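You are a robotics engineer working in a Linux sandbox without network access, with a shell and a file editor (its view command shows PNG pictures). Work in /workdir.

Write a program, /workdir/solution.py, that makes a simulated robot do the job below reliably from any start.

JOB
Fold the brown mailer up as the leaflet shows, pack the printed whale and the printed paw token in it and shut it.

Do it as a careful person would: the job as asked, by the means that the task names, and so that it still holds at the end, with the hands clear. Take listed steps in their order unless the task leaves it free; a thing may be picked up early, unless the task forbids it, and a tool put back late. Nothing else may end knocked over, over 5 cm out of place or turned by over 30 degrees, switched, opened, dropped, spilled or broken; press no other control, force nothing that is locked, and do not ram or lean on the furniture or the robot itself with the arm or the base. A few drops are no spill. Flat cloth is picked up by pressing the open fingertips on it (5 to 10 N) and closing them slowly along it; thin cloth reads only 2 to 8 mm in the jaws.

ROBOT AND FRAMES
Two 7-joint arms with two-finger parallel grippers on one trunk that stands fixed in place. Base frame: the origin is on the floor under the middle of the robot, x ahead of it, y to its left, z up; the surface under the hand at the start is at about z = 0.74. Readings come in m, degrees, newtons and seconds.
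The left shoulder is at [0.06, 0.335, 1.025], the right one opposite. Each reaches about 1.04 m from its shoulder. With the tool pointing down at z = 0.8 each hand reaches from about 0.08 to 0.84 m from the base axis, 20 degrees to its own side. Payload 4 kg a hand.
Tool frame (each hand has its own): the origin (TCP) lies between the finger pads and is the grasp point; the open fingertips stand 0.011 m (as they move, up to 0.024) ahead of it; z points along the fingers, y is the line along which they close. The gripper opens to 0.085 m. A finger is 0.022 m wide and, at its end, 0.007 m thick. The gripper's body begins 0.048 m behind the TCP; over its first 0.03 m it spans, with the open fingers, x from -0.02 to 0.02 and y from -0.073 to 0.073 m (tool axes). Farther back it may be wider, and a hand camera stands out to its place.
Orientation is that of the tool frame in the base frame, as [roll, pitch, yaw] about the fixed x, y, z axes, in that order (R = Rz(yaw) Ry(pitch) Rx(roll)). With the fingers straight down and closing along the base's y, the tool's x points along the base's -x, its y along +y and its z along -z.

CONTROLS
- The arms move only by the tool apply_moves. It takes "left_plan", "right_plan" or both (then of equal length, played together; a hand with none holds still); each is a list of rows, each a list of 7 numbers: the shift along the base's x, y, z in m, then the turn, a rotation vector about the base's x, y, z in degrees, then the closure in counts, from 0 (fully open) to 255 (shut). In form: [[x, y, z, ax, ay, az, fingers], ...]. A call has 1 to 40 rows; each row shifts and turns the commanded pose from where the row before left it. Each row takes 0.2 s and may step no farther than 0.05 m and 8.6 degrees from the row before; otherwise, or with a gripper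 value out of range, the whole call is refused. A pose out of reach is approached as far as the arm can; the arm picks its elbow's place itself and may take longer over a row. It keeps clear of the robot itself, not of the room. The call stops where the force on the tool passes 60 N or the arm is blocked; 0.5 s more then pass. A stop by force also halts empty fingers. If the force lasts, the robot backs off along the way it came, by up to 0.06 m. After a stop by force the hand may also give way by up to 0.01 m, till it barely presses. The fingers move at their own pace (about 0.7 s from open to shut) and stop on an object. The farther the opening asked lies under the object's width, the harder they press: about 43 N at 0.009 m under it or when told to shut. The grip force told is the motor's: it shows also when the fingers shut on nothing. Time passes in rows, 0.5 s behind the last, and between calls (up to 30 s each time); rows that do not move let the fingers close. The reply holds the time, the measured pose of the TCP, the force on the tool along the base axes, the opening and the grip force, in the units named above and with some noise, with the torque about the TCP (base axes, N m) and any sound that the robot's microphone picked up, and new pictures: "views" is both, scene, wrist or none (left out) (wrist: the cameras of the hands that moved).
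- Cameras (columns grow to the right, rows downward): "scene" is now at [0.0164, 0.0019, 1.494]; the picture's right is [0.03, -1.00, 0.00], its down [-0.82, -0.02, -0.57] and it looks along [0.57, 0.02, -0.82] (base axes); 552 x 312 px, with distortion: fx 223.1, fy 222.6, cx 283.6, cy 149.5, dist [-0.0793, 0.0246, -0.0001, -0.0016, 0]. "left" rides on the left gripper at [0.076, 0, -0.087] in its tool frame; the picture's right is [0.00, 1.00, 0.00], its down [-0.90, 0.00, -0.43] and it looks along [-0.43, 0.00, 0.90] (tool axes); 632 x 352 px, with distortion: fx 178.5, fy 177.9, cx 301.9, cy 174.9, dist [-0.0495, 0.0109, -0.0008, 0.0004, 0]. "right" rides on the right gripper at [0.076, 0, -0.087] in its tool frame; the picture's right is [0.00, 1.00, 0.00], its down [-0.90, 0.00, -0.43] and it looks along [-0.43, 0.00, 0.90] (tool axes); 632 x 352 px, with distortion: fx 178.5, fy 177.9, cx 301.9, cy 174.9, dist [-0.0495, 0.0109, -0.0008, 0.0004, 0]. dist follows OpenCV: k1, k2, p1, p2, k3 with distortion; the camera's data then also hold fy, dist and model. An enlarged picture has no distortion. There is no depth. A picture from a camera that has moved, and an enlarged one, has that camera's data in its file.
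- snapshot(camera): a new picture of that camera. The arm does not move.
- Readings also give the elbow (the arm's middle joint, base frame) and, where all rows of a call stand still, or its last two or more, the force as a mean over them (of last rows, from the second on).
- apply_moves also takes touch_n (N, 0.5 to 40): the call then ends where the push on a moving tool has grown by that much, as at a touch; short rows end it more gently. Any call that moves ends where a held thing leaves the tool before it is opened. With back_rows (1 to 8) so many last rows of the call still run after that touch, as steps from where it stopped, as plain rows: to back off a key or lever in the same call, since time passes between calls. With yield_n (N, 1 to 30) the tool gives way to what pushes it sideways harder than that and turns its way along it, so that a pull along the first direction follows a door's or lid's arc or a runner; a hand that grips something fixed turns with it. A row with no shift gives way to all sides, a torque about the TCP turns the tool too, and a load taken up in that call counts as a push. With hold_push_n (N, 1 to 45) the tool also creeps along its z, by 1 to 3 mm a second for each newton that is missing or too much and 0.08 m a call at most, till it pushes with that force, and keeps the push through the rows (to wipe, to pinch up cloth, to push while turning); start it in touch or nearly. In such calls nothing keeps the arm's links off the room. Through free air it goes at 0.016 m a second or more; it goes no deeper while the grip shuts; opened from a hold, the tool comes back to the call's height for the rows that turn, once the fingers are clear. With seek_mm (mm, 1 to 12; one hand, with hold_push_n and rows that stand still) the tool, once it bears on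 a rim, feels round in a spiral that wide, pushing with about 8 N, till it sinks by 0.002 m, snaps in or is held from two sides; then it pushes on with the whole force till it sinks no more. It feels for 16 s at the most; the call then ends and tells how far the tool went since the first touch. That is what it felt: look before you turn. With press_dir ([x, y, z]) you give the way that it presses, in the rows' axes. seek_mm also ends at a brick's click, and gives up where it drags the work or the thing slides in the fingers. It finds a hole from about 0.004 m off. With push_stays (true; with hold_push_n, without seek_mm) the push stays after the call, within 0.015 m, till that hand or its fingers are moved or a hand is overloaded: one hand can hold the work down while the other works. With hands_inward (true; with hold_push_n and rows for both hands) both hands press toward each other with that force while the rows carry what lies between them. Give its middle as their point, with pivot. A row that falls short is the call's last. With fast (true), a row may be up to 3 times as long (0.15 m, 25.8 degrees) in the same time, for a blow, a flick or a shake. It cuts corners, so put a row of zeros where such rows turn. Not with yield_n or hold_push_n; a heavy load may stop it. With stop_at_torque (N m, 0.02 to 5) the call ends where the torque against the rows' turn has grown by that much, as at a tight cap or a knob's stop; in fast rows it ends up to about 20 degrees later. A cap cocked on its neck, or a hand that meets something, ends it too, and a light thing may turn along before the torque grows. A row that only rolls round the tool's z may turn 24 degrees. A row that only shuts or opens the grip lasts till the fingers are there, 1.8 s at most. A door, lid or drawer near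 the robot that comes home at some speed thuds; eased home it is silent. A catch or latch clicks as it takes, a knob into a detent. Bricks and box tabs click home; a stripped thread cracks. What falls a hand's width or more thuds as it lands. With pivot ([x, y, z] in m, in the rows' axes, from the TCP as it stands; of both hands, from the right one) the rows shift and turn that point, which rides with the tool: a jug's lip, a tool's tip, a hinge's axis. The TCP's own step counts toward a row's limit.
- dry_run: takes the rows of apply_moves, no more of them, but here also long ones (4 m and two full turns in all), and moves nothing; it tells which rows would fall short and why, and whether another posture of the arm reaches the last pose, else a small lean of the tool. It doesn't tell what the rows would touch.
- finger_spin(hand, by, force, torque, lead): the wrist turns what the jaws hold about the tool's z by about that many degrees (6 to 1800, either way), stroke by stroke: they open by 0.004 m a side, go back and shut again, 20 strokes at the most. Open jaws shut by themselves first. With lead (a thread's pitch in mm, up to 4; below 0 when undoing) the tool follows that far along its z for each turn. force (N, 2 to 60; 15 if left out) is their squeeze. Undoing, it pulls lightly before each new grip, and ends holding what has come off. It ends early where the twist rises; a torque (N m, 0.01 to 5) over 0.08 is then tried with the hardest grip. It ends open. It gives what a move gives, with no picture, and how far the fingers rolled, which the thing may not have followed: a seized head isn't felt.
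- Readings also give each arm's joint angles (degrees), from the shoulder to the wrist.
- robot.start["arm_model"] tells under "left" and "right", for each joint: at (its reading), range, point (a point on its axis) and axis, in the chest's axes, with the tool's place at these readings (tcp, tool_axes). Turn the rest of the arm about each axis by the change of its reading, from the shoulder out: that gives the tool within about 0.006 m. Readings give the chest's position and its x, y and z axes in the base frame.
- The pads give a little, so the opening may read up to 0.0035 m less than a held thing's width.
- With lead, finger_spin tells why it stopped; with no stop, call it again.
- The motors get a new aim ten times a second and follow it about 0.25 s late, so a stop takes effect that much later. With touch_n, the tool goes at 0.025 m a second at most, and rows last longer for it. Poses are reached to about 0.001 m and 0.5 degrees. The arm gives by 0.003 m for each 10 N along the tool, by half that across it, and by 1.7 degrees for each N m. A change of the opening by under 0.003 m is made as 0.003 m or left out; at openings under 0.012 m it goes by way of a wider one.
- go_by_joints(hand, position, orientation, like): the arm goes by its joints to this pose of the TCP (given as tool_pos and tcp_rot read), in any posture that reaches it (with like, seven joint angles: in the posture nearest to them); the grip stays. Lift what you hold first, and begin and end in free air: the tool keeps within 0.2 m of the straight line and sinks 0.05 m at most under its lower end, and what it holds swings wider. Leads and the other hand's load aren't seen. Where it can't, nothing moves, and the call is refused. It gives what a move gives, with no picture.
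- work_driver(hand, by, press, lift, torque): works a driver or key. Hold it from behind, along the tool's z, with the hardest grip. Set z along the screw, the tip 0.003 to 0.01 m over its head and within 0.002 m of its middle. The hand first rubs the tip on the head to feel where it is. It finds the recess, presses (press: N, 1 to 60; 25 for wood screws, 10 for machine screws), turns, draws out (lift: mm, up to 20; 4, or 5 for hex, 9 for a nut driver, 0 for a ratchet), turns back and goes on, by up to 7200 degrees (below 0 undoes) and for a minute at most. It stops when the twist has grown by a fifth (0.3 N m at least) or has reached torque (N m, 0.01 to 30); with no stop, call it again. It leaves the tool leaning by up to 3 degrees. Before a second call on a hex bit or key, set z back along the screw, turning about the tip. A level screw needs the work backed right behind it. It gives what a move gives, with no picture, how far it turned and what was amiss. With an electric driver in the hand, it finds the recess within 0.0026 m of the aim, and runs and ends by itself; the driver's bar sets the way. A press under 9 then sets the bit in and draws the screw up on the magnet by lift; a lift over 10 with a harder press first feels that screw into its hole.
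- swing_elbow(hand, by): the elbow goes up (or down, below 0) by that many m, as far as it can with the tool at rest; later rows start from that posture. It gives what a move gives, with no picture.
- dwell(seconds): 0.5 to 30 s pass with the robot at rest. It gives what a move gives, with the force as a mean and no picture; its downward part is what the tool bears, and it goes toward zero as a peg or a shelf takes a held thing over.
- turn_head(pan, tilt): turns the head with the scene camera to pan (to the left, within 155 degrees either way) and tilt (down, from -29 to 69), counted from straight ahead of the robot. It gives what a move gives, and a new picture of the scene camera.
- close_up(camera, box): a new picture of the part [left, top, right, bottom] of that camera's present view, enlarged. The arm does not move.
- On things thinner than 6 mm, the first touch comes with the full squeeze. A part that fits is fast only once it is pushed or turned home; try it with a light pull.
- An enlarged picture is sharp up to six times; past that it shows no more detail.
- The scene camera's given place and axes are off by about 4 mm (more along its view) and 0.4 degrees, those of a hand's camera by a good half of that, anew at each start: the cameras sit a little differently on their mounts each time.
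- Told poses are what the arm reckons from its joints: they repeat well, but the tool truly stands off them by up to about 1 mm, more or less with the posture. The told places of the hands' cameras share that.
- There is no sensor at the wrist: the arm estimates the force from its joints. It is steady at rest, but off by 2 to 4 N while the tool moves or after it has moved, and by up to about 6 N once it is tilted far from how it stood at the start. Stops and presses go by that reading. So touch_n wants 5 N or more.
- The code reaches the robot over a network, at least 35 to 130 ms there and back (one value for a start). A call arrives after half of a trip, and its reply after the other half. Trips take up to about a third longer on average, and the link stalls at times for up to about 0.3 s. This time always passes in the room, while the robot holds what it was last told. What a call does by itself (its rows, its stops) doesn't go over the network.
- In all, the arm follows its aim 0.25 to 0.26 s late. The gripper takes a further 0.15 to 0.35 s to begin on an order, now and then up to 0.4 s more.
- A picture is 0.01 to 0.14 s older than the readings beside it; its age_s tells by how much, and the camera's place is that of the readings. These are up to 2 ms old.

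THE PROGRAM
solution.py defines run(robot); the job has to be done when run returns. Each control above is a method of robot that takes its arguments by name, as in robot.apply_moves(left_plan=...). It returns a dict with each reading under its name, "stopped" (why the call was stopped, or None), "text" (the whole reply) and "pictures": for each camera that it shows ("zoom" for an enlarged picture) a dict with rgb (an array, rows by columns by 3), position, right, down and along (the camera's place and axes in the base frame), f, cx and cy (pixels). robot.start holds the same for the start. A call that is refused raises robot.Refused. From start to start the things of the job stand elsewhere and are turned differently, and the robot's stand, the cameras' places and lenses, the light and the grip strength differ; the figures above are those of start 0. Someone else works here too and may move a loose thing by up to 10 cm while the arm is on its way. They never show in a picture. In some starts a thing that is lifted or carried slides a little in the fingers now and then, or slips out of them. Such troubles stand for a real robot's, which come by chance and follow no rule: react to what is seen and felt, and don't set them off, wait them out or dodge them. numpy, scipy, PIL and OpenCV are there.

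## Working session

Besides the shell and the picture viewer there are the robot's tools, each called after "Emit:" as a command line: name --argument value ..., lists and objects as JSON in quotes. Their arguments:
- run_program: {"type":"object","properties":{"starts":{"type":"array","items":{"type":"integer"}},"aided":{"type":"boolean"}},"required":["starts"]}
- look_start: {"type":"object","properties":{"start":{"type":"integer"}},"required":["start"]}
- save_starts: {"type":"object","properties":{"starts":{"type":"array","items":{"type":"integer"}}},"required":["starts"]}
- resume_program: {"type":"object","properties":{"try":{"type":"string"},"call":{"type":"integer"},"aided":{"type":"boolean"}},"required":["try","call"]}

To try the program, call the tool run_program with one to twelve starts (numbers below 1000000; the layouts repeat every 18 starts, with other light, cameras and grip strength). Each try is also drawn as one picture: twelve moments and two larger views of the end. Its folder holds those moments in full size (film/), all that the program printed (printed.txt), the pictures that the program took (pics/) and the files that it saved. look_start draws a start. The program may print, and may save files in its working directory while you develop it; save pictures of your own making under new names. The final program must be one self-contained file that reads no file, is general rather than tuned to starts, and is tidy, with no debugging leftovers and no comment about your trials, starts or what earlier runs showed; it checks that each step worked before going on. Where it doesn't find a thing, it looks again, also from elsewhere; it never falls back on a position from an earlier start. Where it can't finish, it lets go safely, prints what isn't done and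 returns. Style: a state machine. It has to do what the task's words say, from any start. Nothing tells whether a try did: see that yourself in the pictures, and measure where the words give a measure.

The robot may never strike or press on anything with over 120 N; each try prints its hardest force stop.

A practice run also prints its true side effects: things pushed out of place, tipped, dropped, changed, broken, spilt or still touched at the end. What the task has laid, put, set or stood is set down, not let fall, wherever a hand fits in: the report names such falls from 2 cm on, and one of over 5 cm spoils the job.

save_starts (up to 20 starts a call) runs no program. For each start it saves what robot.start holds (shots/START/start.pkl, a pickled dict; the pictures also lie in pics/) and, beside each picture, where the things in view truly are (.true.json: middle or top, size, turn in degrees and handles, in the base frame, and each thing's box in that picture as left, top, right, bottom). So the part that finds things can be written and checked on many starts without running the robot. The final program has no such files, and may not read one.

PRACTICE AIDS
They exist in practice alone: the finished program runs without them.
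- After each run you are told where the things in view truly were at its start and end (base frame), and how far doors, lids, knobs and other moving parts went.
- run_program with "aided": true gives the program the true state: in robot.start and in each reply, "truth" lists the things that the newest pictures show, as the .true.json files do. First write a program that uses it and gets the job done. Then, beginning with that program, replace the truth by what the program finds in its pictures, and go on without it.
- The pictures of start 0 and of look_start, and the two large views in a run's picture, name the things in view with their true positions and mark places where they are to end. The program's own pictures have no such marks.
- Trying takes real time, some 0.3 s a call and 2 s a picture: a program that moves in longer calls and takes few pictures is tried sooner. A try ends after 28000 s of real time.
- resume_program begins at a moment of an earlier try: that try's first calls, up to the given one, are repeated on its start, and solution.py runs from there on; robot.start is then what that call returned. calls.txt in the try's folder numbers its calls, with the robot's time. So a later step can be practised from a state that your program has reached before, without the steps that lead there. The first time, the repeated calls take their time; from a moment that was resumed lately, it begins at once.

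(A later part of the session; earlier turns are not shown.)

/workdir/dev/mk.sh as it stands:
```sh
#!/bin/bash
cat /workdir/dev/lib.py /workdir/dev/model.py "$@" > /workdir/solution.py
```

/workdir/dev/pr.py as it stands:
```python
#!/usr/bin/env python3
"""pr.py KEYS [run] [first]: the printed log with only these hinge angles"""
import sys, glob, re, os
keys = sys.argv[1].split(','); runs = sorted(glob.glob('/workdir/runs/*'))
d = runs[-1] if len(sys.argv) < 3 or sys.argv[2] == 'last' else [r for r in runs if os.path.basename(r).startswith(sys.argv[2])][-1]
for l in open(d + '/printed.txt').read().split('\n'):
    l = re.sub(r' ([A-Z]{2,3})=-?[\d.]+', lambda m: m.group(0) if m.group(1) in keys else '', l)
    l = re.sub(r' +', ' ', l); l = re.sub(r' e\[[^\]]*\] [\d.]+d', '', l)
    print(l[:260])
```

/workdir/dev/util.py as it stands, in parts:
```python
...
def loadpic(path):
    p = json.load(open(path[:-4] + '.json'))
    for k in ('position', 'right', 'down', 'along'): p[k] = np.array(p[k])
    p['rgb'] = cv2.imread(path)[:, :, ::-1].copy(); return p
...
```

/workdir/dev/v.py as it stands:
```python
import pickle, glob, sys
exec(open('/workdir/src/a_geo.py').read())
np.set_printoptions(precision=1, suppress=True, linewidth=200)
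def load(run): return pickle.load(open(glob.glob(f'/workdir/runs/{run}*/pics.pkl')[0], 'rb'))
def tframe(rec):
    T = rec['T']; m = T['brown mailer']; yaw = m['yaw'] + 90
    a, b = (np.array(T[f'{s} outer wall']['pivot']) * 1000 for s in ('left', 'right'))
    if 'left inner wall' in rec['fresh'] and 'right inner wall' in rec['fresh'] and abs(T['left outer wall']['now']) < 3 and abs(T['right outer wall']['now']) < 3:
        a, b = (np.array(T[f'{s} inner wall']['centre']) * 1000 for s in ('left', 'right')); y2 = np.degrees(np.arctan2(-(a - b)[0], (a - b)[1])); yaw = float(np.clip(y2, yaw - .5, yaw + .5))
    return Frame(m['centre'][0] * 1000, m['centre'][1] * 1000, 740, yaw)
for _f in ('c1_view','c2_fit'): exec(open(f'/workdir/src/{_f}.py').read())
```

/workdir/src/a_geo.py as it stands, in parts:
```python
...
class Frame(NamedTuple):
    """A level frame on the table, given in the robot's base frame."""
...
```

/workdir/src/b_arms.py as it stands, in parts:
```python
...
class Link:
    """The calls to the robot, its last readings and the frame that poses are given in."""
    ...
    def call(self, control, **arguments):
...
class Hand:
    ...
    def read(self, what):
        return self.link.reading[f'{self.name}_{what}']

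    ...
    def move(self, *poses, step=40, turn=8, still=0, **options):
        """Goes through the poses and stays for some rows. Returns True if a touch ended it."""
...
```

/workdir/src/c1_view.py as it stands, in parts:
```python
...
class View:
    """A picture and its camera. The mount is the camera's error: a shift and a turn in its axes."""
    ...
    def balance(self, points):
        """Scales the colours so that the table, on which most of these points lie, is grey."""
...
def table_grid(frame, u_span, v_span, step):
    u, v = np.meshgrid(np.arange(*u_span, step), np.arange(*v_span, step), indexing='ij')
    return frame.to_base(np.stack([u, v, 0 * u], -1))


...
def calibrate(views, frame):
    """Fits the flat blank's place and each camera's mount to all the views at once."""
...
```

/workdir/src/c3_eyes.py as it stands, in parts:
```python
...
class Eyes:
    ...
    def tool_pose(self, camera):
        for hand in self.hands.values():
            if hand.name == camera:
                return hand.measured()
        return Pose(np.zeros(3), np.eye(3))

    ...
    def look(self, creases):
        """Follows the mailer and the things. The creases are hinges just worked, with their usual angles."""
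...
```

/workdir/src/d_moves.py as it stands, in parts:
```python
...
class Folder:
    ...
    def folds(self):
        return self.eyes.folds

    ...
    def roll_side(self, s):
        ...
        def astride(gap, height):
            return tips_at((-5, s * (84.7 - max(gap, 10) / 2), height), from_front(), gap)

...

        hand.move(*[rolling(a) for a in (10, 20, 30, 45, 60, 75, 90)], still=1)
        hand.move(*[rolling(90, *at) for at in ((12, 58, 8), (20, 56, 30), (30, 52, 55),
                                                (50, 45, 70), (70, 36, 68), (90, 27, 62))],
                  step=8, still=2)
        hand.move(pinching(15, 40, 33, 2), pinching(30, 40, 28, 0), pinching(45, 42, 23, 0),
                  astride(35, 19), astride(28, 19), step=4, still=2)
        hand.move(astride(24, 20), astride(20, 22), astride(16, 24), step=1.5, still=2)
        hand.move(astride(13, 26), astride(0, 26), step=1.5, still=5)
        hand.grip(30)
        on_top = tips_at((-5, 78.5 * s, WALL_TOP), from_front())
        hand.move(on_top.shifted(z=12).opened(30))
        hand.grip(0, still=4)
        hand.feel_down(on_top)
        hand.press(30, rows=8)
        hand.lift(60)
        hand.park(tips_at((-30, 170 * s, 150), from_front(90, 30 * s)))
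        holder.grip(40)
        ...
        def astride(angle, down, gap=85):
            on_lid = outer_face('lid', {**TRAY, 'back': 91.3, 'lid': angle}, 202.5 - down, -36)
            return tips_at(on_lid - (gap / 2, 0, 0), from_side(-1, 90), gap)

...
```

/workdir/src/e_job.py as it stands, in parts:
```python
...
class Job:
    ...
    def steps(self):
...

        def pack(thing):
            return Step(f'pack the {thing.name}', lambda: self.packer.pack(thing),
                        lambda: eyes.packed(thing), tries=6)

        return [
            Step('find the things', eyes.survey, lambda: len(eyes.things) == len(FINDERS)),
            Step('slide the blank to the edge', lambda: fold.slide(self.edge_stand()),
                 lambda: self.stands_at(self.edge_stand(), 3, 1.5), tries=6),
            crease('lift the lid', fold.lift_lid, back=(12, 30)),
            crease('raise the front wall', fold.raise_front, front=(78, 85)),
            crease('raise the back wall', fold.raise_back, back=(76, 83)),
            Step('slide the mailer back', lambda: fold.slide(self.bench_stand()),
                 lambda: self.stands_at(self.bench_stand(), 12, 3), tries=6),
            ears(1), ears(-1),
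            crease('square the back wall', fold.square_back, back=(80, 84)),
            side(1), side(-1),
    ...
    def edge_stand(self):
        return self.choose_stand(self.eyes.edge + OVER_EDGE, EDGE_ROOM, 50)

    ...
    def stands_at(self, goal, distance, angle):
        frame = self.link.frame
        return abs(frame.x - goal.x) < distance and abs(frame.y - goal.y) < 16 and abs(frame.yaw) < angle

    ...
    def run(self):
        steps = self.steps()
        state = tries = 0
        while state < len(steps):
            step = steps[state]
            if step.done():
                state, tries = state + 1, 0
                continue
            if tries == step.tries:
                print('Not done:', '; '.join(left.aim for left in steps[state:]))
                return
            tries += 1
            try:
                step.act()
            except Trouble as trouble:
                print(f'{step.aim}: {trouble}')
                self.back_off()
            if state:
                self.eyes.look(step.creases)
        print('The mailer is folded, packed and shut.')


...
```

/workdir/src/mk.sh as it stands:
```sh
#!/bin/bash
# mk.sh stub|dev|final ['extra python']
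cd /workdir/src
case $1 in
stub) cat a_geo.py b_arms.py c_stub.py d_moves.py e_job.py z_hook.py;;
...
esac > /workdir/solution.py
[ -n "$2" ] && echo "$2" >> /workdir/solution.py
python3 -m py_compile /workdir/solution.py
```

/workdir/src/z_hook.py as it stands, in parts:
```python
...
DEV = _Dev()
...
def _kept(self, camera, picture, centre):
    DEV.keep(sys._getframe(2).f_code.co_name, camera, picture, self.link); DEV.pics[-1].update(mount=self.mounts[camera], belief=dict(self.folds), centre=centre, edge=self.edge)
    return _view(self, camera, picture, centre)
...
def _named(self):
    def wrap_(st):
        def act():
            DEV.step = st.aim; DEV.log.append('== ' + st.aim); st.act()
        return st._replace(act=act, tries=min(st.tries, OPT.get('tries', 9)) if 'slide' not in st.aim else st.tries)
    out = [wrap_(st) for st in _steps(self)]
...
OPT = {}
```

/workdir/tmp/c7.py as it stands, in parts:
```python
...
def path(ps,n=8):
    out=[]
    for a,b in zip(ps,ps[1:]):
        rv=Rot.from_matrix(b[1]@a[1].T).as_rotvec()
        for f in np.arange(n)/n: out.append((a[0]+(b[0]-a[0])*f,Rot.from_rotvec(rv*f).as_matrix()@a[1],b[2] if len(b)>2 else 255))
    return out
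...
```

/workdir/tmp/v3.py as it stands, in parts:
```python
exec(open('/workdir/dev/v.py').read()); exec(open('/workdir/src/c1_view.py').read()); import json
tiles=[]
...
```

Emit:
run_program --starts '[0]' --aided true

```text
start 0: the program crashed; ended at 445 s after 204 calls; force stops 0; side effects: none; picture: runs/043_start0/film.png
truly, at the start (base frame, m): brown mailer middle [0.54, -0.032, 0.741], turned -79.0 degrees; printed whale middle [0.546, 0.302, 0.748], turned 154.0 degrees; brown mailer inside top [0.544, -0.031, 0.743], turned -79.0 degrees; printed paw token middle [0.565, -0.351, 0.748], turned -108.0 degrees; brown mailer left inner wall middle [0.506, 0.142, 0.741], turned to -0.0 degrees (shut 90.0, open 0.0); brown mailer right front ear middle [0.484, -0.146, 0.741], turned to -0.0 degrees (shut 90.0, open 0.0); brown mailer right inner wall middle [0.575, -0.206, 0.741], turned to -0.0 degrees (shut 90.0, open 0.0); brown mailer right wall top middle [0.569, -0.175, 0.741], turned to -0.0 degrees (shut 90.0, open 0.0); brown mailer left wall top middle [0.512, 0.111, 0.741], turned to -0.0 degrees (shut 90.0, open 0.0); brown mailer left front ear middle [0.445, 0.052, 0.741], turned to -0.0 degrees (shut 90.0, open 0.0); brown mailer right outer wall middle [0.562, -0.143, 0.741], turned to -0.0 degrees (shut 90.0, open 0.0); brown mailer left outer wall middle [0.518, 0.079, 0.741], turned to -0.0 degrees (shut 90.0, open 0.0); brown mailer left back ear middle [0.596, 0.082, 0.741], turned to 0.0 degrees (shut 90.0, open 0.0); brown mailer right back ear middle [0.635, -0.116, 0.741], turned to 0.0 degrees (shut 90.0, open 0.0); brown mailer front wall middle [0.464, -0.047, 0.741], turned to 0.0 degrees (shut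 90.0, open 0.0); shipping box middle [0.688, -0.338, 0.77], turned 87.0 degrees
truly, at the end (base frame, m): brown mailer middle [0.469, -0.022, 0.741], turned -90.0 degrees; printed whale middle [0.546, 0.302, 0.748], turned 154.0 degrees; brown mailer inside top [0.473, -0.022, 0.743], turned -90.0 degrees; printed paw token middle [0.565, -0.351, 0.748], turned -108.0 degrees; brown mailer left inner wall middle [0.469, 0.109, 0.808], turned to 33.7 degrees (shut 90.0, open 0.0); brown mailer right inner wall middle [0.469, -0.2, 0.743], turned to 0.4 degrees (shut 90.0, open 0.0); brown mailer left wall top middle [0.469, 0.112, 0.777], turned to 32.6 degrees (shut 90.0, open 0.0); brown mailer right lid wing middle [0.537, -0.116, 0.846], turned to 0.0 degrees (shut 90.0, open 0.0); brown mailer left lid wing middle [0.538, 0.071, 0.846], turned to 0.0 degrees (shut 90.0, open 0.0); brown mailer right wall top middle [0.469, -0.168, 0.742], turned to 0.2 degrees (shut 90.0, open 0.0); brown mailer left outer wall middle [0.469, 0.086, 0.758], turned to 32.7 degrees (shut 90.0, open 0.0); brown mailer right outer wall middle [0.469, -0.135, 0.742], turned to 0.5 degrees (shut 90.0, open 0.0); shipping box middle [0.688, -0.338, 0.77], turned 87.0 degrees; brown mailer right back ear middle [0.502, -0.102, 0.773], turned to 91.5 degrees (shut 90.0, open 0.0); brown mailer right front ear middle [0.438, -0.101, 0.771], turned to 92.9 degrees (shut 90.0, open 0.0); brown mailer left back ear middle [0.503, 0.058, 0.773], turned to 87.7 degrees (shut 90.0, open 0.0)
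truly, parts that move: brown mailer left inner wall turns from 90 (shut) to 0 (open) degrees: -0 at the start, -0 to 110.6 on the way, 33.7 at the end; brown mailer right front ear turns from 90 (shut) to 0 (open) degrees: -0 at the start, -13.3 to 158.9 on the way, 92.9 at the end; brown mailer right inner wall turns from 90 (shut) to 0 (open) degrees: -0 at the start, -0 to 0.6 on the way, 0.4 at the end; brown mailer right wall top turns from 90 (shut) to 0 (open) degrees: -0 at the start, -0.4 to 0.4 on the way, 0.2 at the end; brown mailer left wall top turns from 90 (shut) to 0 (open) degrees: -0 at the start, -0 to 86.5 on the way, 32.6 at the end; brown mailer left front ear turns from 90 (shut) to 0 (open) degrees: -0 at the start, -13.3 to 161 on the way, 90.4 at the end; brown mailer right outer wall turns from 90 (shut) to 0 (open) degrees: -0 at the start, -0 to 9.2 on the way, 0.5 at the end; brown mailer left outer wall turns from 90 (shut) to 0 (open) degrees: -0 at the start, -0 to 90.4 on the way, 32.7 at the end
#17 t37 find the things: M(540,-32,741,11,t0) | err [-0. -0.3 0.1] fit0.00
edge 381.5 z 740.4
#29 t59 slide the blank to the: M(432,-7,742,-2,t0) | err [-0.7 -0.1 0.3] fit0.65
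#41 t77 slide the blank to the: M(433,-4,742,-2,t0) | err [-0.6 -0.3 0.3] fit0.66
#52 t94 slide the blank to the: M(433,-3,742,-2,t0) | err [-0.2 -0. 0.4] fit0.67
#63 t111 slide the blank to the: M(433,-2,742,-1,t0) | err [-0.1 -0.7 -0.5] fit0.67
#82 t148 lift the lid: BA=28 M(432,-3,742,-2,t0) | err [-0.3 -0.8 -0.4] FR+4 fit0.61
#98 t197 raise the front wall: FR=84 BA=28 M(433,-2,742,-2,t0) | err [-0.6 -1.2 -0.4] fit0.65
#114 t239 raise the back wall: FR=84 BA=83 M(433,-2,742,-3,t0) | err [-0.5 -0.5 0.4] fit0.58
solution.py:480: RuntimeWarning: invalid value encountered in divide
  normals = tangents[:, ::-1] * (1, -1) / np.linalg.norm(tangents, axis=1)[:, None]
#126 t259 slide the mailer back: FR=84 BA=79 M(468,-20,741,0,t0) | err [-0.4 -0.5 0.1] fit0.87
#145 t307 fold the left ears in: FR=74 BA=75 LFE=95 LBE=92 M(469,-19,741,0,t0) | err [-0.8 -0.7 0.2] fit0.82
#164 t358 fold the right ears in: FR=74 BA=76 LFE=91 LBE=92 RFE=93 RBE=92 M(469,-20,741,0,t0) | err [-0.6 -0.2 0.1] fit0.81
#178 t391 square the back wall: FR=74 BA=83 LFE=91 LBE=92 RFE=93 RBE=92 M(469,-20,741,0,t0) | err [-0.7 -0.3 0.1] fit0.81
#204 t445 roll the left wall ove: FR=84 BA=79 LFE=90 LBE=88 LO=33 LT=33 LI=34 RFE=93 RBE=92 M(469,-22,741,0,t0) | err [-0.4 -1.2 -0.2] LI+54 LT+86 fit0.68
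Not done: roll the left wall over; roll the right wall over; pack the whale; pack the token; crease the tuck flap; fold the left wing in; fold the right wing in; shut the lid
Traceback (most recent call last):
  File "solution.py", line 1446, in run
    finally: DEV.save(); print(f'real {time.time() - t0:.0f}s')
             ~~~~~~~~^^
  File "solution.py", line 1395, in save
    pickle.dump(s.pics, open('pics.pkl', 'wb'))
    ~~~~~~~~~~~^^^^^^^^^^^^^^^^^^^^^^^^^^^^^^^^
_pickle.PicklingError: Can't pickle <class '<run_path>.Frame'>: import of module '<run_path>' failed
```

```bash
cd /workdir; sed -i 's/centre=centre, edge/centre=np.array(centre), edge/' src/z_hook.py; cat > dev/lg.py <<'E'
#!/usr/bin/env python3
"""lg.py RUN STEPWORD KEYS [J]: compact log of steps whose name has the word"""
import sys, glob, re
runs = sorted(glob.glob('/workdir/runs/*')); d = runs[-1] if sys.argv[1] == 'last' else sorted(glob.glob(f'/workdir/runs/{sys.argv[1]}*'))[-1]
keys = sys.argv[3].split(',') if len(sys.argv) > 3 else []; on = False
for l in open(d + '/log.txt').read().split('\n'):
    if l.startswith('=='): on = re.search(sys.argv[2], l)
    if not on or 'close_up:' in l: continue
    l = re.sub(r' ([A-Z]{2,3})=-?[\d.]+', lambda m: m.group(0) if m.group(1) in keys else '', l)
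    if len(sys.argv) < 5: l = re.sub(r' J\[[^\]]*\]', '', l)
    l = re.sub(r'<[^ ]*', '', l).replace('. ', ' ').replace('.]', ']').replace('[ ', '[').replace("stopped in row", 'row').replace("'s line, as far along as the tool got", '')
    print(l[:220])
E
python3 dev/lg.py last 'roll|mailer back' FR,BA,LO,LT,LI,LBE,LFE; grep -n -E "pinch 28|'16'| 16 | 10 |down|press|touch|grip|roll|level| up | 90 " runs/03[0-3]*/printed.txt | sed -E 's/ e\[[^]]*\] [0-9.]+d//; s/ +/ /g; s/runs.//; s/_start0.printed.txt//' | grep -v RIW=9 | cut -c1-210 | head -24
```

```text
== slide the mailer back
#115 t246 slide:869 L[-1 0 45] F[0 0 0] w85.0 > FR=84 BA=83 M(433,-2,742,-3,t0)
#116 t0 snapshot:726 > FR=84 BA=83 M(433,-2,742,-3,t0)
#117 t247 slide:872 L[-1 0 21] F[0 3 -1] w85.0 > FR=84 BA=83 M(433,-2,742,-3,t0)
#118 t249 slide:873 L[-0 -1 15] F[-3 6 16] w85.7 > FR=84 BA=83 M(433,-2,741,-3,t0)
#119 t251 slide:876 L[-2 -0 13] F[-6 3 14] w87.1 > FR=84 BA=79 M(468,-20,741,0,t0)
#120 t252 lift:335 L[3 -2 38] F[0 2 1] w85.0 || row 3 (left hand): the held thing left the tool; the commanded pose is now the measured one > FR=84 BA=79 M(468,-20,741,0,t0)
#121 t254 lift:335 L[2 -2 107] F[0 5 0] w85.0 > FR=84 BA=79 M(468,-20,741,0,t0)
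#122 t259 park:364 L[0 316 210] F[1 3 2] w59.8 > M(468,-20,741,0,t0)
#126 t259 slide the mailer back: FR=84 BA=79 M(468,-20,741,0,t0) | err [-0.4 -0.5 0.1] fit0.87
== roll the left wall over
#179 t397 roll_side:1024 L[-15 243 31] F[-0 3 3] w0.0 > FR=74 BA=83 LFE=91 LBE=92 M(469,-20,741,0,t0)
#180 t401 roll_side:1025 R[-54 -37 52] F[0 0 -0] w63.7 > FR=74 BA=83 LFE=91 M(469,-20,741,0,t0)
#181 t403 roll_side:1026 R[-49 -40 58] F[1 1 -0] w2.9 > FR=90 BA=81 LFE=91 M(469,-21,742,0,t0)
#182 t404 roll_side:1027 R[-49 -50 65] F[1 1 0] w2.9 > FR=90 BA=81 LFE=91 M(469,-22,756,0,t10)
#183 t406 roll_side:1028 L[-15 211 22] F[0 2 2] w0.0 > FR=90 BA=81 LFE=91 M(469,-22,756,0,t10)
#184 t407 roll_side:1029 R[-48 -40 58] F[1 -1 4] w2.9 > FR=90 BA=81 LFE=91 LO=10 LT=5 LI=5 M(470,-20,742,0,t0)
#185 t410 roll_side:1031 L[-15 98 122] F[0 4 1] w0.0 > FR=90 BA=81 LFE=91 LBE=92 LO=89 LT=7 LI=6 M(470,-21,742,0,t0)
#186 t413 roll_side:1032 L[-15 73 66] F[2 4 3] w62.3 > FR=90 BA=81 LFE=91 LBE=92 LO=90 LT=76 LI=12 M(470,-21,742,0,t0)
#187 t416 roll_side:1035 L[-5 70 42] F[0 3 0] w28.1 > FR=90 BA=82 LFE=91 LBE=90 LO=89 LT=85 LI=72 M(470,-21,741,0,t0)
#188 t418 roll_side:1037 L[-5 76 47] F[-1 1 -2] w16.9 > FR=91 BA=82 LFE=89 LBE=89 LO=89 LT=77 LI=93 M(470,-20,744,0,t2)
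#189 t421 roll_side:1038 L[-5 79 48] F[-1 1 -3] w9.4 > FR=91 BA=82 LFE=90 LBE=90 LO=90 LT=70 LI=111 M(470,-21,744,0,t2)
#190 t423 grip:331 L[-5 79 50] F[-1 -1 1] w30.2 > FR=90 BA=82 LFE=89 LBE=89 LO=89 LT=68 LI=93 M(469,-20,742,0,t0)
#191 t424 roll_side:1041 L[-5 78 97] F[0 2 1] w29.9 > FR=90 BA=82 LFE=89 LBE=88 LO=51 LT=46 LI=60 M(469,-20,742,0,t0)
#192 t427 grip:331 L[-5 80 99] F[-0 5 5] w9.4 > FR=90 BA=81 LFE=89 LBE=88 LO=40 LT=56 LI=50 M(469,-22,741,0,t0)
#193 t428 feel_down:340 L[-5 80 93] F[-1 6 5] w9.4 > FR=90 BA=81 LFE=89 LBE=88 LO=36 LT=64 LI=50 M(469,-22,741,0,t0)
#194 t430 feel_down:341 L[-5 84 83] F[1 5 5] w7.6 || row 8 (left hand): touch > FR=90 BA=81 LFE=89 LBE=88 LO=23 LT=74 LI=51 M(469,-25,742,0,t0)
#195 t432 press:344 L[-4 86 67] F[-5 12 29] w7.6 > FR=90 BA=81 LFE=91 LBE=88 LO=9 LT=86 LI=56 M(469,-26,742,-1,t0)
#196 t434 lift:335 L[-5 82 114] F[0 2 1] w4.7 > FR=90 BA=81 LFE=90 LBE=88 LO=45 LT=44 LI=45 M(469,-23,742,0,t0)
#197 t438 park:364 L[0 316 211] F[1 1 2] w60.1 > FR=90 BA=79 LFE=90 LBE=88 LO=33 M(469,-22,742,0,t0)
#198 t440 grip:331 R[-49 -42 58] F[2 0 0] w40.0 > FR=84 BA=79 LFE=90 LBE=88 LO=33 M(469,-22,741,0,t0)
#199 t442 lift:335 R[-49 -77 139] F[-0 1 -2] w40.0 > FR=84 BA=79 LFE=90 LBE=88 M(469,-22,741,0,t0)
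#200 t445 park:364 R[-1 -316 210] F[2 -0 0] w60.1 > LBE=88 LO=33 LT=33 LI=34 M(469,-22,741,0,t0)
#204 t445 roll the left wall ove: FR=84 BA=79 LFE=90 LBE=88 LO=33 LT=33 LI=34 M(469,-22,741,0,t0) | err [-0.4 -1.2 -0.2] LI+54 LT+86 fit0.68

030:4:#8 t303 grip | L [-49.7 38.1 57.3] F[0.8 2.6 1.4] w2.9 > BW=88.4 FW=89.9 LFE=89.4 LIW=85.2 LOW=89.5 LWT=94.1 LID=0.7 RFE=91.7 RIW=0.4 ROW=0.6 RWT=0.6 | M [-1. 0. 2.] yaw 1.0 tilt 0
030:5:#9 t305 roll | L [-50.1 48.4 64.4] F[-1. 1.5 2.1] w2.9 > BW=88.5 FW=90.1 LFE=89.4 LIW=85.2 LOW=89.5 LWT=94.1 LID=0.6 RFE=91.7 RIW=0.4 ROW=0.6 RWT=0.6 | M [-1. 2. 16.] yaw 1.0 tilt 10
030:7:#11 t308 level | L [-49.6 37.9 57.3] F[0.4 4.5 4.1] w2.9 > BW=88.5 FW=90.3 LFE=89.4 LIW=85.2 LOW=89.5 LWT=94.1 LID=0.6 RFE=91.7 RIW=4.7 ROW=10.2 RWT=5.4 | M [-1. 1. 2.] yaw 1.0 tilt 0
030:8:#12 t310 up | R [-14.1 -99.8 122.9] F[ 1.3 -0.8 -1.9] w0.0 > BW=88.5 FW=90.3 LFE=89.4 LIW=85.2 LOW=89.5 LWT=94.1 RBE=92.8 RFE=91.7 RIW=6.0 ROW=87.8 RWT=6.7 | M [-1. 0. 2.] yaw 1.0 tilt 0
030:9:#13 t314 90 | R [-14.7 -74.8 65.2] F[ 1.1 -2.3 2.6] w61.9 > BW=88.5 FW=90.2 LFE=89.4 LIW=85.2 LOW=89.5 LWT=94.1 RBE=92.8 RFE=91.7 RIW=10.1 ROW=90.4 RWT=78.0 | M [-1. 0. 2.] yaw 1.0 tilt 0
030:11:#15 t319 90 | R [ -4.2 -76. 53.9] F[-3.3 5.7 8. ] w19.4 > BW=88.6 FW=90.2 LFE=89.4 LIW=85.3 LOW=89.5 LWT=94.0 RBE=89.3 RFE=89.4 RIW=62.5 ROW=89.0 RWT=98.2 | M [-1. 0. 1.] yaw 1.0 tilt 0
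030:13:#19 t327 touch | R [ -4.4 -79. 86. ] F[ 1. -0.1 2.1] w0.0 STOP touch > FW=90.2 LFE=89.4 LIW=85.3 LOW=89.5 LWT=94.0 LID=0.6 RBE=89.3 RFE=88.8 RIW=45.3 ROW=48.2 RWT=73.8 | M [-1. 1. 2.] yaw 1.0 tilt 0
030:14:#20 t329 press | R [ -4.3 -78.8 84.9] F[-7. -3. 31.3] w0.0 > FW=90.2 LFE=89.4 LIW=85.3 LOW=89.5 LWT=94.0 LID=0.6 RBE=92.2 RFE=91.1 RIW=49.0 ROW=48.7 RWT=70.5 | M [-1. 1. 2.] yaw 1.0 tilt 0
031:2:#3 t318 pinch 28 | R [ -4.7 -70.7 42.2] F[0.6 3.1 1. ] w28.1 > BW=88.6 FW=90.2 LFE=89.4 LIW=85.2 LOW=89.5 LWT=94.1 RBE=92.2 RFE=91.3 RIW=56.6 ROW=89.7 RWT=98.3 | M [-1. 0. 2.] yaw 1.0 tilt 0
031:4:#5 t322 10 | R [ -4.1 -79.3 52.3] F[0.2 1.5 0.3] w10.4 STOP stopped in row 6 (right hand): the held thing left the tool; the commanded pose is now the measured one > BW=88.6 FW=91.3 LFE=89.4 LIW=85.2 LOW=
031:5:#6 t323 down | R [ -4.2 -79. 49. ] F[0.3 1.3 4.5] w10.4 > BW=88.6 FW=90.3 LFE=89.4 LIW=85.2 LOW=89.5 LWT=94.1 RBE=89.6 RFE=89.5 RIW=107.9 ROW=89.8 RWT=70.3 | M [-1. 0. 1.] yaw 1.0 tilt 0
031:8:#10 t330 touch | R [ -5.4 -79. 87.6] F[1.5 0.6 2.7] w0.0 STOP touch > FW=90.1 LFE=89.4 LIW=85.2 LOW=89.5 LWT=94.1 LID=-1.5 RBE=89.4 RFE=89.4 RIW=107.6 ROW=89.8 RWT=70.1 | M [0. 0. 2.] yaw 1.0 tilt 0
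031:9:#11 t333 press | R [ -5.1 -78. 86.8] F[-5.6 -3.8 30.2] w0.0 > FW=90.0 LFE=89.4 LIW=85.2 LOW=89.5 LWT=94.1 LID=-1.4 RBE=90.0 RFE=90.0 RIW=107.4 ROW=90.4 RWT=70.2 | M [0. 0. 1.] yaw 1.0 tilt 0
032:6:#9 t356 press | R [ -3.8 -77.2 84.8] F[-6.6 -1.6 31.2] w0.0 > BW=89.2 FW=90.0 LWT=94.1 LID=-1.4 RBE=90.1 RFE=90.1 RIW=85.8 ROW=90.4 RWT=94.2 TF=1.4 | M [ 1. -1. 1.] yaw 1.0 tilt 0
033:2:#5 t370 grip | R [ 50.6 -75.2 109.9] F[-0.8 -0.1 -0.1] w2.9 > BW=89.5 FW=90.0 LBE=89.4 LWT=94.1 LID=0.9 RBE=89.4 RIW=85.6 RLW=0.3 ROW=89.5 RWT=93.6 TF=1.3 | M [1.1 4. 2. ] yaw 1.0 tilt 0
033:12:#20 t410 touch | L [ 4.9 98.2 79.8] F[1.6 0.4 4.3] w0.0 > BW=89.9 FW=90.0 LBE=89.4 LFE=89.4 LIW=85.3 LLW=96.8 LOW=89.5 LWT=94.0 LID=0.6 RWT=93.6 TF=91.3 | M [-0. -1. 2.] yaw 1.0 tilt 0
```

```bash
cd /workdir; grep -l "heard: click" runs/0[0-3]*/printed.txt; for r in 028 029; do echo "-- $r"; python3 dev/pr.py LOW,LWT,LIW $r | sed -E 's/ \| M .*//' | grep -v -E "zoom|snap" | tail -12 | cut -c1-150; done; for r in 031 032; do echo "-- $r"; python3 dev/pr.py ROW,RWT,RIW $r | sed -E 's/ \| M .*//' | grep -v -E "zoom|snap" | cut -c1-190; done
```

```text
runs/029_start0/printed.txt
runs/032_start0/printed.txt
-- 028
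#7 t253 under | L [-14.6 211.7 21.8] F[-0.1 1.5 2.9] w0.0 > LWT=0.3
#8 t254 level | R [-48.8 -40. 58.8] F[ 2.6 -1.3 3.3] w2.9 > LIW=4.2 LOW=9.6 LWT=4.9
#9 t257 up | L [-14.4 98.1 121.5] F[0.8 4.8 3.7] w0.0 > LIW=6.2 LOW=88.4 LWT=6.9
#11 t259 50 | L [-14.3 86.6 77.8] F[0.7 2.1 5. ] w70.9 > LIW=13.3 LOW=90.4 LWT=35.5
#12 t261 90 | L [-14. 73.5 65.9] F[1.3 3.8 3.9] w61.6 > LIW=15.7 LOW=90.4 LWT=73.5
#14 t263 pinch 30 | L [-4.2 71. 55.7] F[-0.7 0.8 4.3] w43.9 > LIW=43.5 LOW=90.2 LWT=77.6
#15 t265 pinch 60 | L [-4.4 76.1 51.5] F[-1.3 2.1 3.8] w26.6 > LIW=71.7 LOW=89.9 LWT=79.3
#16 t266 pinch 75 | L [-4.3 78.3 50.7] F[-0.7 1. 2.2] w19.1 > LIW=83.5 LOW=88.8 LWT=80.7
#18 t268 90 | L [-4.3 78.9 51.5] F[-1.7 1.5 1.8] w9.4 > LIW=109.1 LOW=89.9 LWT=71.0
#19 t270 shut | L [-4.3 79. 51.5] F[-1.8 1.8 1.8] w9.4 > LIW=109.5 LOW=90.0 LWT=70.7
#20 t272 open | L [-4.4 78.9 51.5] F[-1.6 1.7 1.6] w29.9 > LIW=108.1 LOW=89.8 LWT=70.8

-- 029
#4 t275 above | L [-4.4 78.5 93.7] F[1.4 3.2 0.4] w0.0 > LIW=108.1 LOW=89.8 LWT=70.8
#5 t277 touch | L [-4.5 78.6 88.1] F[-0.8 2.4 2.3] w0.0 STOP touch > LIW=102.5 LOW=89.7 LWT=76.7
#6 t279 press 8 | L [-4.6 78. 87.7] F[-2.1 3.4 8.9] w0.0 > LIW=99.9 LOW=90.1 LWT=79.3
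#7 t281 press 15 | L [-4.5 77.8 87.3] F[-3.6 3.7 14.6] w0.0 || heard: click > LIW=97.1 LOW=90.2 LWT=82.1
#8 t283 press 25 | L [-4.4 76.9 86.2] F[-5.3 5.7 24.4] w0.0 > LIW=91.3 LOW=90.5 LWT=88.0
#9 t285 press 35 | L [-4.3 76.8 85.9] F[-7.2 6.8 33.6] w0.0 > LIW=89.0 LOW=90.5 LWT=90.3
#10 t287 press 45 | L [-4.5 76.8 85.7] F[-9.1 9. 44.9] w0.0 > LIW=86.6 LOW=90.6 LWT=92.7
#12 t289 off | L [-19.7 172.1 122.1] F[0.3 0.7 0.2] w0.0 > LIW=85.2 LOW=89.5 LWT=94.1

-- 031
#3 t318 pinch 28 | R [ -4.7 -70.7 42.2] F[0.6 3.1 1. ] w28.1 > RIW=56.6 ROW=89.7 RWT=98.3
#4 t320 16 | R [ -4.5 -76.7 46.7] F[ 0.3 1.2 -4.3] w16.9 > RIW=91.8 ROW=89.1 RWT=78.0
#5 t322 10 | R [ -4.1 -79.3 52.3] F[0.2 1.5 0.3] w10.4 STOP stopped in row 6 (right hand): the held thing left the tool; the commanded pose is now the measured one > RIW=107.9 ROW=89.8 RWT=7
#6 t323 down | R [ -4.2 -79. 49. ] F[0.3 1.3 4.5] w10.4 > RIW=107.9 ROW=89.8 RWT=70.3
#7 t325 open | R [ -4.1 -78.7 47.9] F[0.3 1.2 1.8] w30.2 > RIW=108.3 ROW=89.8 RWT=69.9
#8 t326 out | R [ -6.1 -78.3 96.7] F[2.1 0.6 0.3] w30.2 > RIW=108.2 ROW=89.8 RWT=69.9
#10 t330 touch | R [ -5.4 -79. 87.6] F[1.5 0.6 2.7] w0.0 STOP touch > RIW=107.6 ROW=89.8 RWT=70.1
#11 t333 press | R [ -5.1 -78. 86.8] F[-5.6 -3.8 30.2] w0.0 > RIW=107.4 ROW=90.4 RWT=70.2
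#14 t337 let go | L [-49. 37.9 57.3] F[-0.1 1.4 0.7] w40.0 > RIW=107.3 RWT=70.0

-- 032
#4 t347 shut | R [ -5. -80.3 47.6] F[1.4 2.3 2.1] w9.4 > RIW=110.1 ROW=90.0 RWT=70.1
#5 t349 open | R [ -5. -80.3 47.5] F[1.6 2.4 1.6] w29.9 > RIW=105.8 ROW=89.8 RWT=73.2
#6 t350 out | R [ -4.6 -78. 96.2] F[1.5 0.1 0.9] w29.9 > RIW=105.8 ROW=89.8 RWT=73.2
#8 t354 touch | R [ -4. -78.8 86.6] F[-0.5 0.5 1.9] w0.0 STOP touch || heard: click > RIW=97.9 ROW=89.6 RWT=81.4
#9 t356 press | R [ -3.8 -77.2 84.8] F[-6.6 -1.6 31.2] w0.0 > RIW=85.8 ROW=90.4 RWT=94.2
```

```bash
cd /workdir; sed -n 170,182p runs/043_start0/calls.txt | cut -c1-110; grep -c . runs/043_start0/calls.txt; cat >> src/z_hook.py <<'E'
def resumed(first, last=None, mounts=None, edge=381, folds=None):
    """continue the state machine in a resumed try"""
    def setup(job):
        e, link = job.eyes, job.link
        for cam in ('scene', 'left', 'right'):
            e.wide[cam] = link.call('snapshot', camera=cam)['pictures'][cam], e.tool_pose(cam)
        m = DEV.T['brown mailer']; link.frame = Frame(m['centre'][0] * 1000, m['centre'][1] * 1000, 740, m['yaw'] + 90)
        e.folds.update(folds or {}); e.folds.update(DEV.folds()); e.edge = edge
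        if mounts: e.mounts = {k: np.array(v) for k, v in mounts.items()}
        e.look({})
    _init = Link.__init__
    def init(self, robot):
        _init(self, robot); self.reading.setdefault('pictures', {})
        if 'left_tool_pos' not in self.reading: self.reading.update(robot.dwell(seconds=0.5))
        self.reading['pictures'] = {}
    Link.__init__ = init
    OPT.update(first=first, last=last, setup=setup)
E
python3 - <<'E'
exec(open('/workdir/dev/v.py').read()); sys.path.insert(0,'/workdir/dev'); import util, os
fs=sorted(glob.glob('/workdir/runs/043_start0/pics/*.png'))[3:12]; print([os.path.basename(f) for f in fs])
V=[View(c,util.loadpic(f),np.zeros(6)) for c,f in zip(['left','left','right','right','scene','left','right'],fs[2:])]
for v in V: v.balance(table_grid(Frame(540,-32,740),(-60,260),(-400,400),16).reshape(-1,3))
g,m=calibrate(V,Frame(540,-32,740,11)); print(g); open('/workdir/tmp/m0.txt','w').write(str({k:v.round(3).tolist() for k,v in m.items()}))
E
python3 - <<'E'
s=open('/workdir/src/d_moves.py').read()
s=s.replace("""        hand.move(astride(13, 26), astride(0, 26), step=1.5, still=5)
""","""        hand.move(astride(13, 25), astride(8, 23), step=1.5, still=5)
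        hand.move(astride(8, 18), step=1.5, still=2)
        hand.move(astride(8, 13), step=1.5, still=2)
""")
open('/workdir/src/d_moves.py','w').write(s)
s=open('/workdir/src/e_job.py').read()
s=s.replace("            if state:\n","            if eyes.edge:\n").replace("if eyes.edge:","if step.act != self.eyes.survey:")
s=s.replace("lambda: self.stands_at(self.edge_stand(), 3, 1.5)","lambda: self.stands_at(self.edge_stand(), 4, 3)")
open('/workdir/src/e_job.py','w').write(s)
s=open('/workdir/src/z_hook.py').read()
s=s.replace("        return st._replace(act=act,","        if st.aim.startswith('find'): DEV.step = st.aim; return st\n        return st._replace(act=act,")
open('/workdir/src/z_hook.py','w').write(s)
s=open('/workdir/src/c1_view.py').read()
s=s.replace("normals = tangents[:, ::-1] * (1, -1) / np.linalg.norm(tangents, axis=1)[:, None]","normals = tangents[:, ::-1] * (1, -1) / (np.linalg.norm(tangents, axis=1)[:, None] + 1e-9)")
open('/workdir/src/c1_view.py','w').write(s)
E
src/mk.sh dev "OPT.update(truth=1, tries=1); resumed(9, mounts=$(cat tmp/m0.txt))"
```

```text
170 380.2 s apply_moves
171 383.0 s apply_moves
172 383.8 s apply_moves
173 386.2 s apply_moves
174 390.8 s apply_moves
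175 390.9 s close_up
176 391.0 s close_up
177 391.1 s close_up
178 391.1 s close_up
179 396.9 s apply_moves
180 400.6 s apply_moves
181 402.6 s apply_moves
182 404.4 s apply_moves
204
['001_scene.png', '005_zoom.png', '008_left.png', '011_left.png', '015_right.png', '018_right.png', '020_zoom.png', '021_zoom.png', '022_zoom.png']
Frame(x=np.float64(539.9517776140402), y=np.float64(-32.2562211147741), z=np.float64(740.3840986197051), yaw=np.float64(11.109710189762978))
```

```bash
cd /workdir; ls; ls src dev runs | head -120; cat src/mk.sh; wc -l src/*.py
```

```text
__pycache__
dev
pics
runs
shots
solution.py
src
start0
tmp
dev:
chk.py
e1.py
e10.py
e11.py
e12.py
e13.py
e14.py
e15.py
e16.py
e17.py
e18.py
e19.py
e2.py
e20.py
e21.py
e22.py
e23.py
e24.py
e25.py
e26.py
e27.py
e28.py
e29.py
e3.py
e30.py
e31.py
e4.py
e5.py
e6.py
e7.py
e8.py
e9.py
fake.py
kin.py
lg.py
lib.py
lid.py
mk.sh
model.py
pr.py
sheet.py
st.py
util.py
v.py

runs:
002_start0
003_start0
004_start0
005_start0
006_start0
007_start0
008_start0
009_start0
010_start0
011_start0
012_start0
013_start0
014_start0
015_start0
016_start0
017_start0
018_start0
019_start0
020_start0
021_start0
022_start0
023_start0
024_start0
025_start0
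026_start0
027_start0
028_start0
029_start0
030_start0
031_start0
032_start0
033_start0
034_start0
035_start0
036_start0
037_start0
038_start0
039_start16
040_start16
041_start16
042_start12
042_start13
042_start2
042_start8
042_start9
043_start0

src:
a_geo.py
b_arms.py
c1_view.py
c2_fit.py
c3_eyes.py
c_stub.py
d_moves.py
e_job.py
mk.sh
z_hook.py
#!/bin/bash
# mk.sh stub|dev|final ['extra python']
cd /workdir/src
case $1 in
stub) cat a_geo.py b_arms.py c_stub.py d_moves.py e_job.py z_hook.py;;
dev) cat a_geo.py b_arms.py c1_view.py c2_fit.py c3_eyes.py d_moves.py e_job.py z_hook.py;;
final) cat a_geo.py b_arms.py c1_view.py c2_fit.py c3_eyes.py d_moves.py e_job.py;;
esac > /workdir/solution.py
[ -n "$2" ] && echo "$2" >> /workdir/solution.py
python3 -m py_compile /workdir/solution.py
  233 src/a_geo.py
  134 src/b_arms.py
  203 src/c1_view.py
  127 src/c2_fit.py
  142 src/c3_eyes.py
   65 src/c_stub.py
  392 src/d_moves.py
  118 src/e_job.py
  118 src/z_hook.py
 1532 total
```

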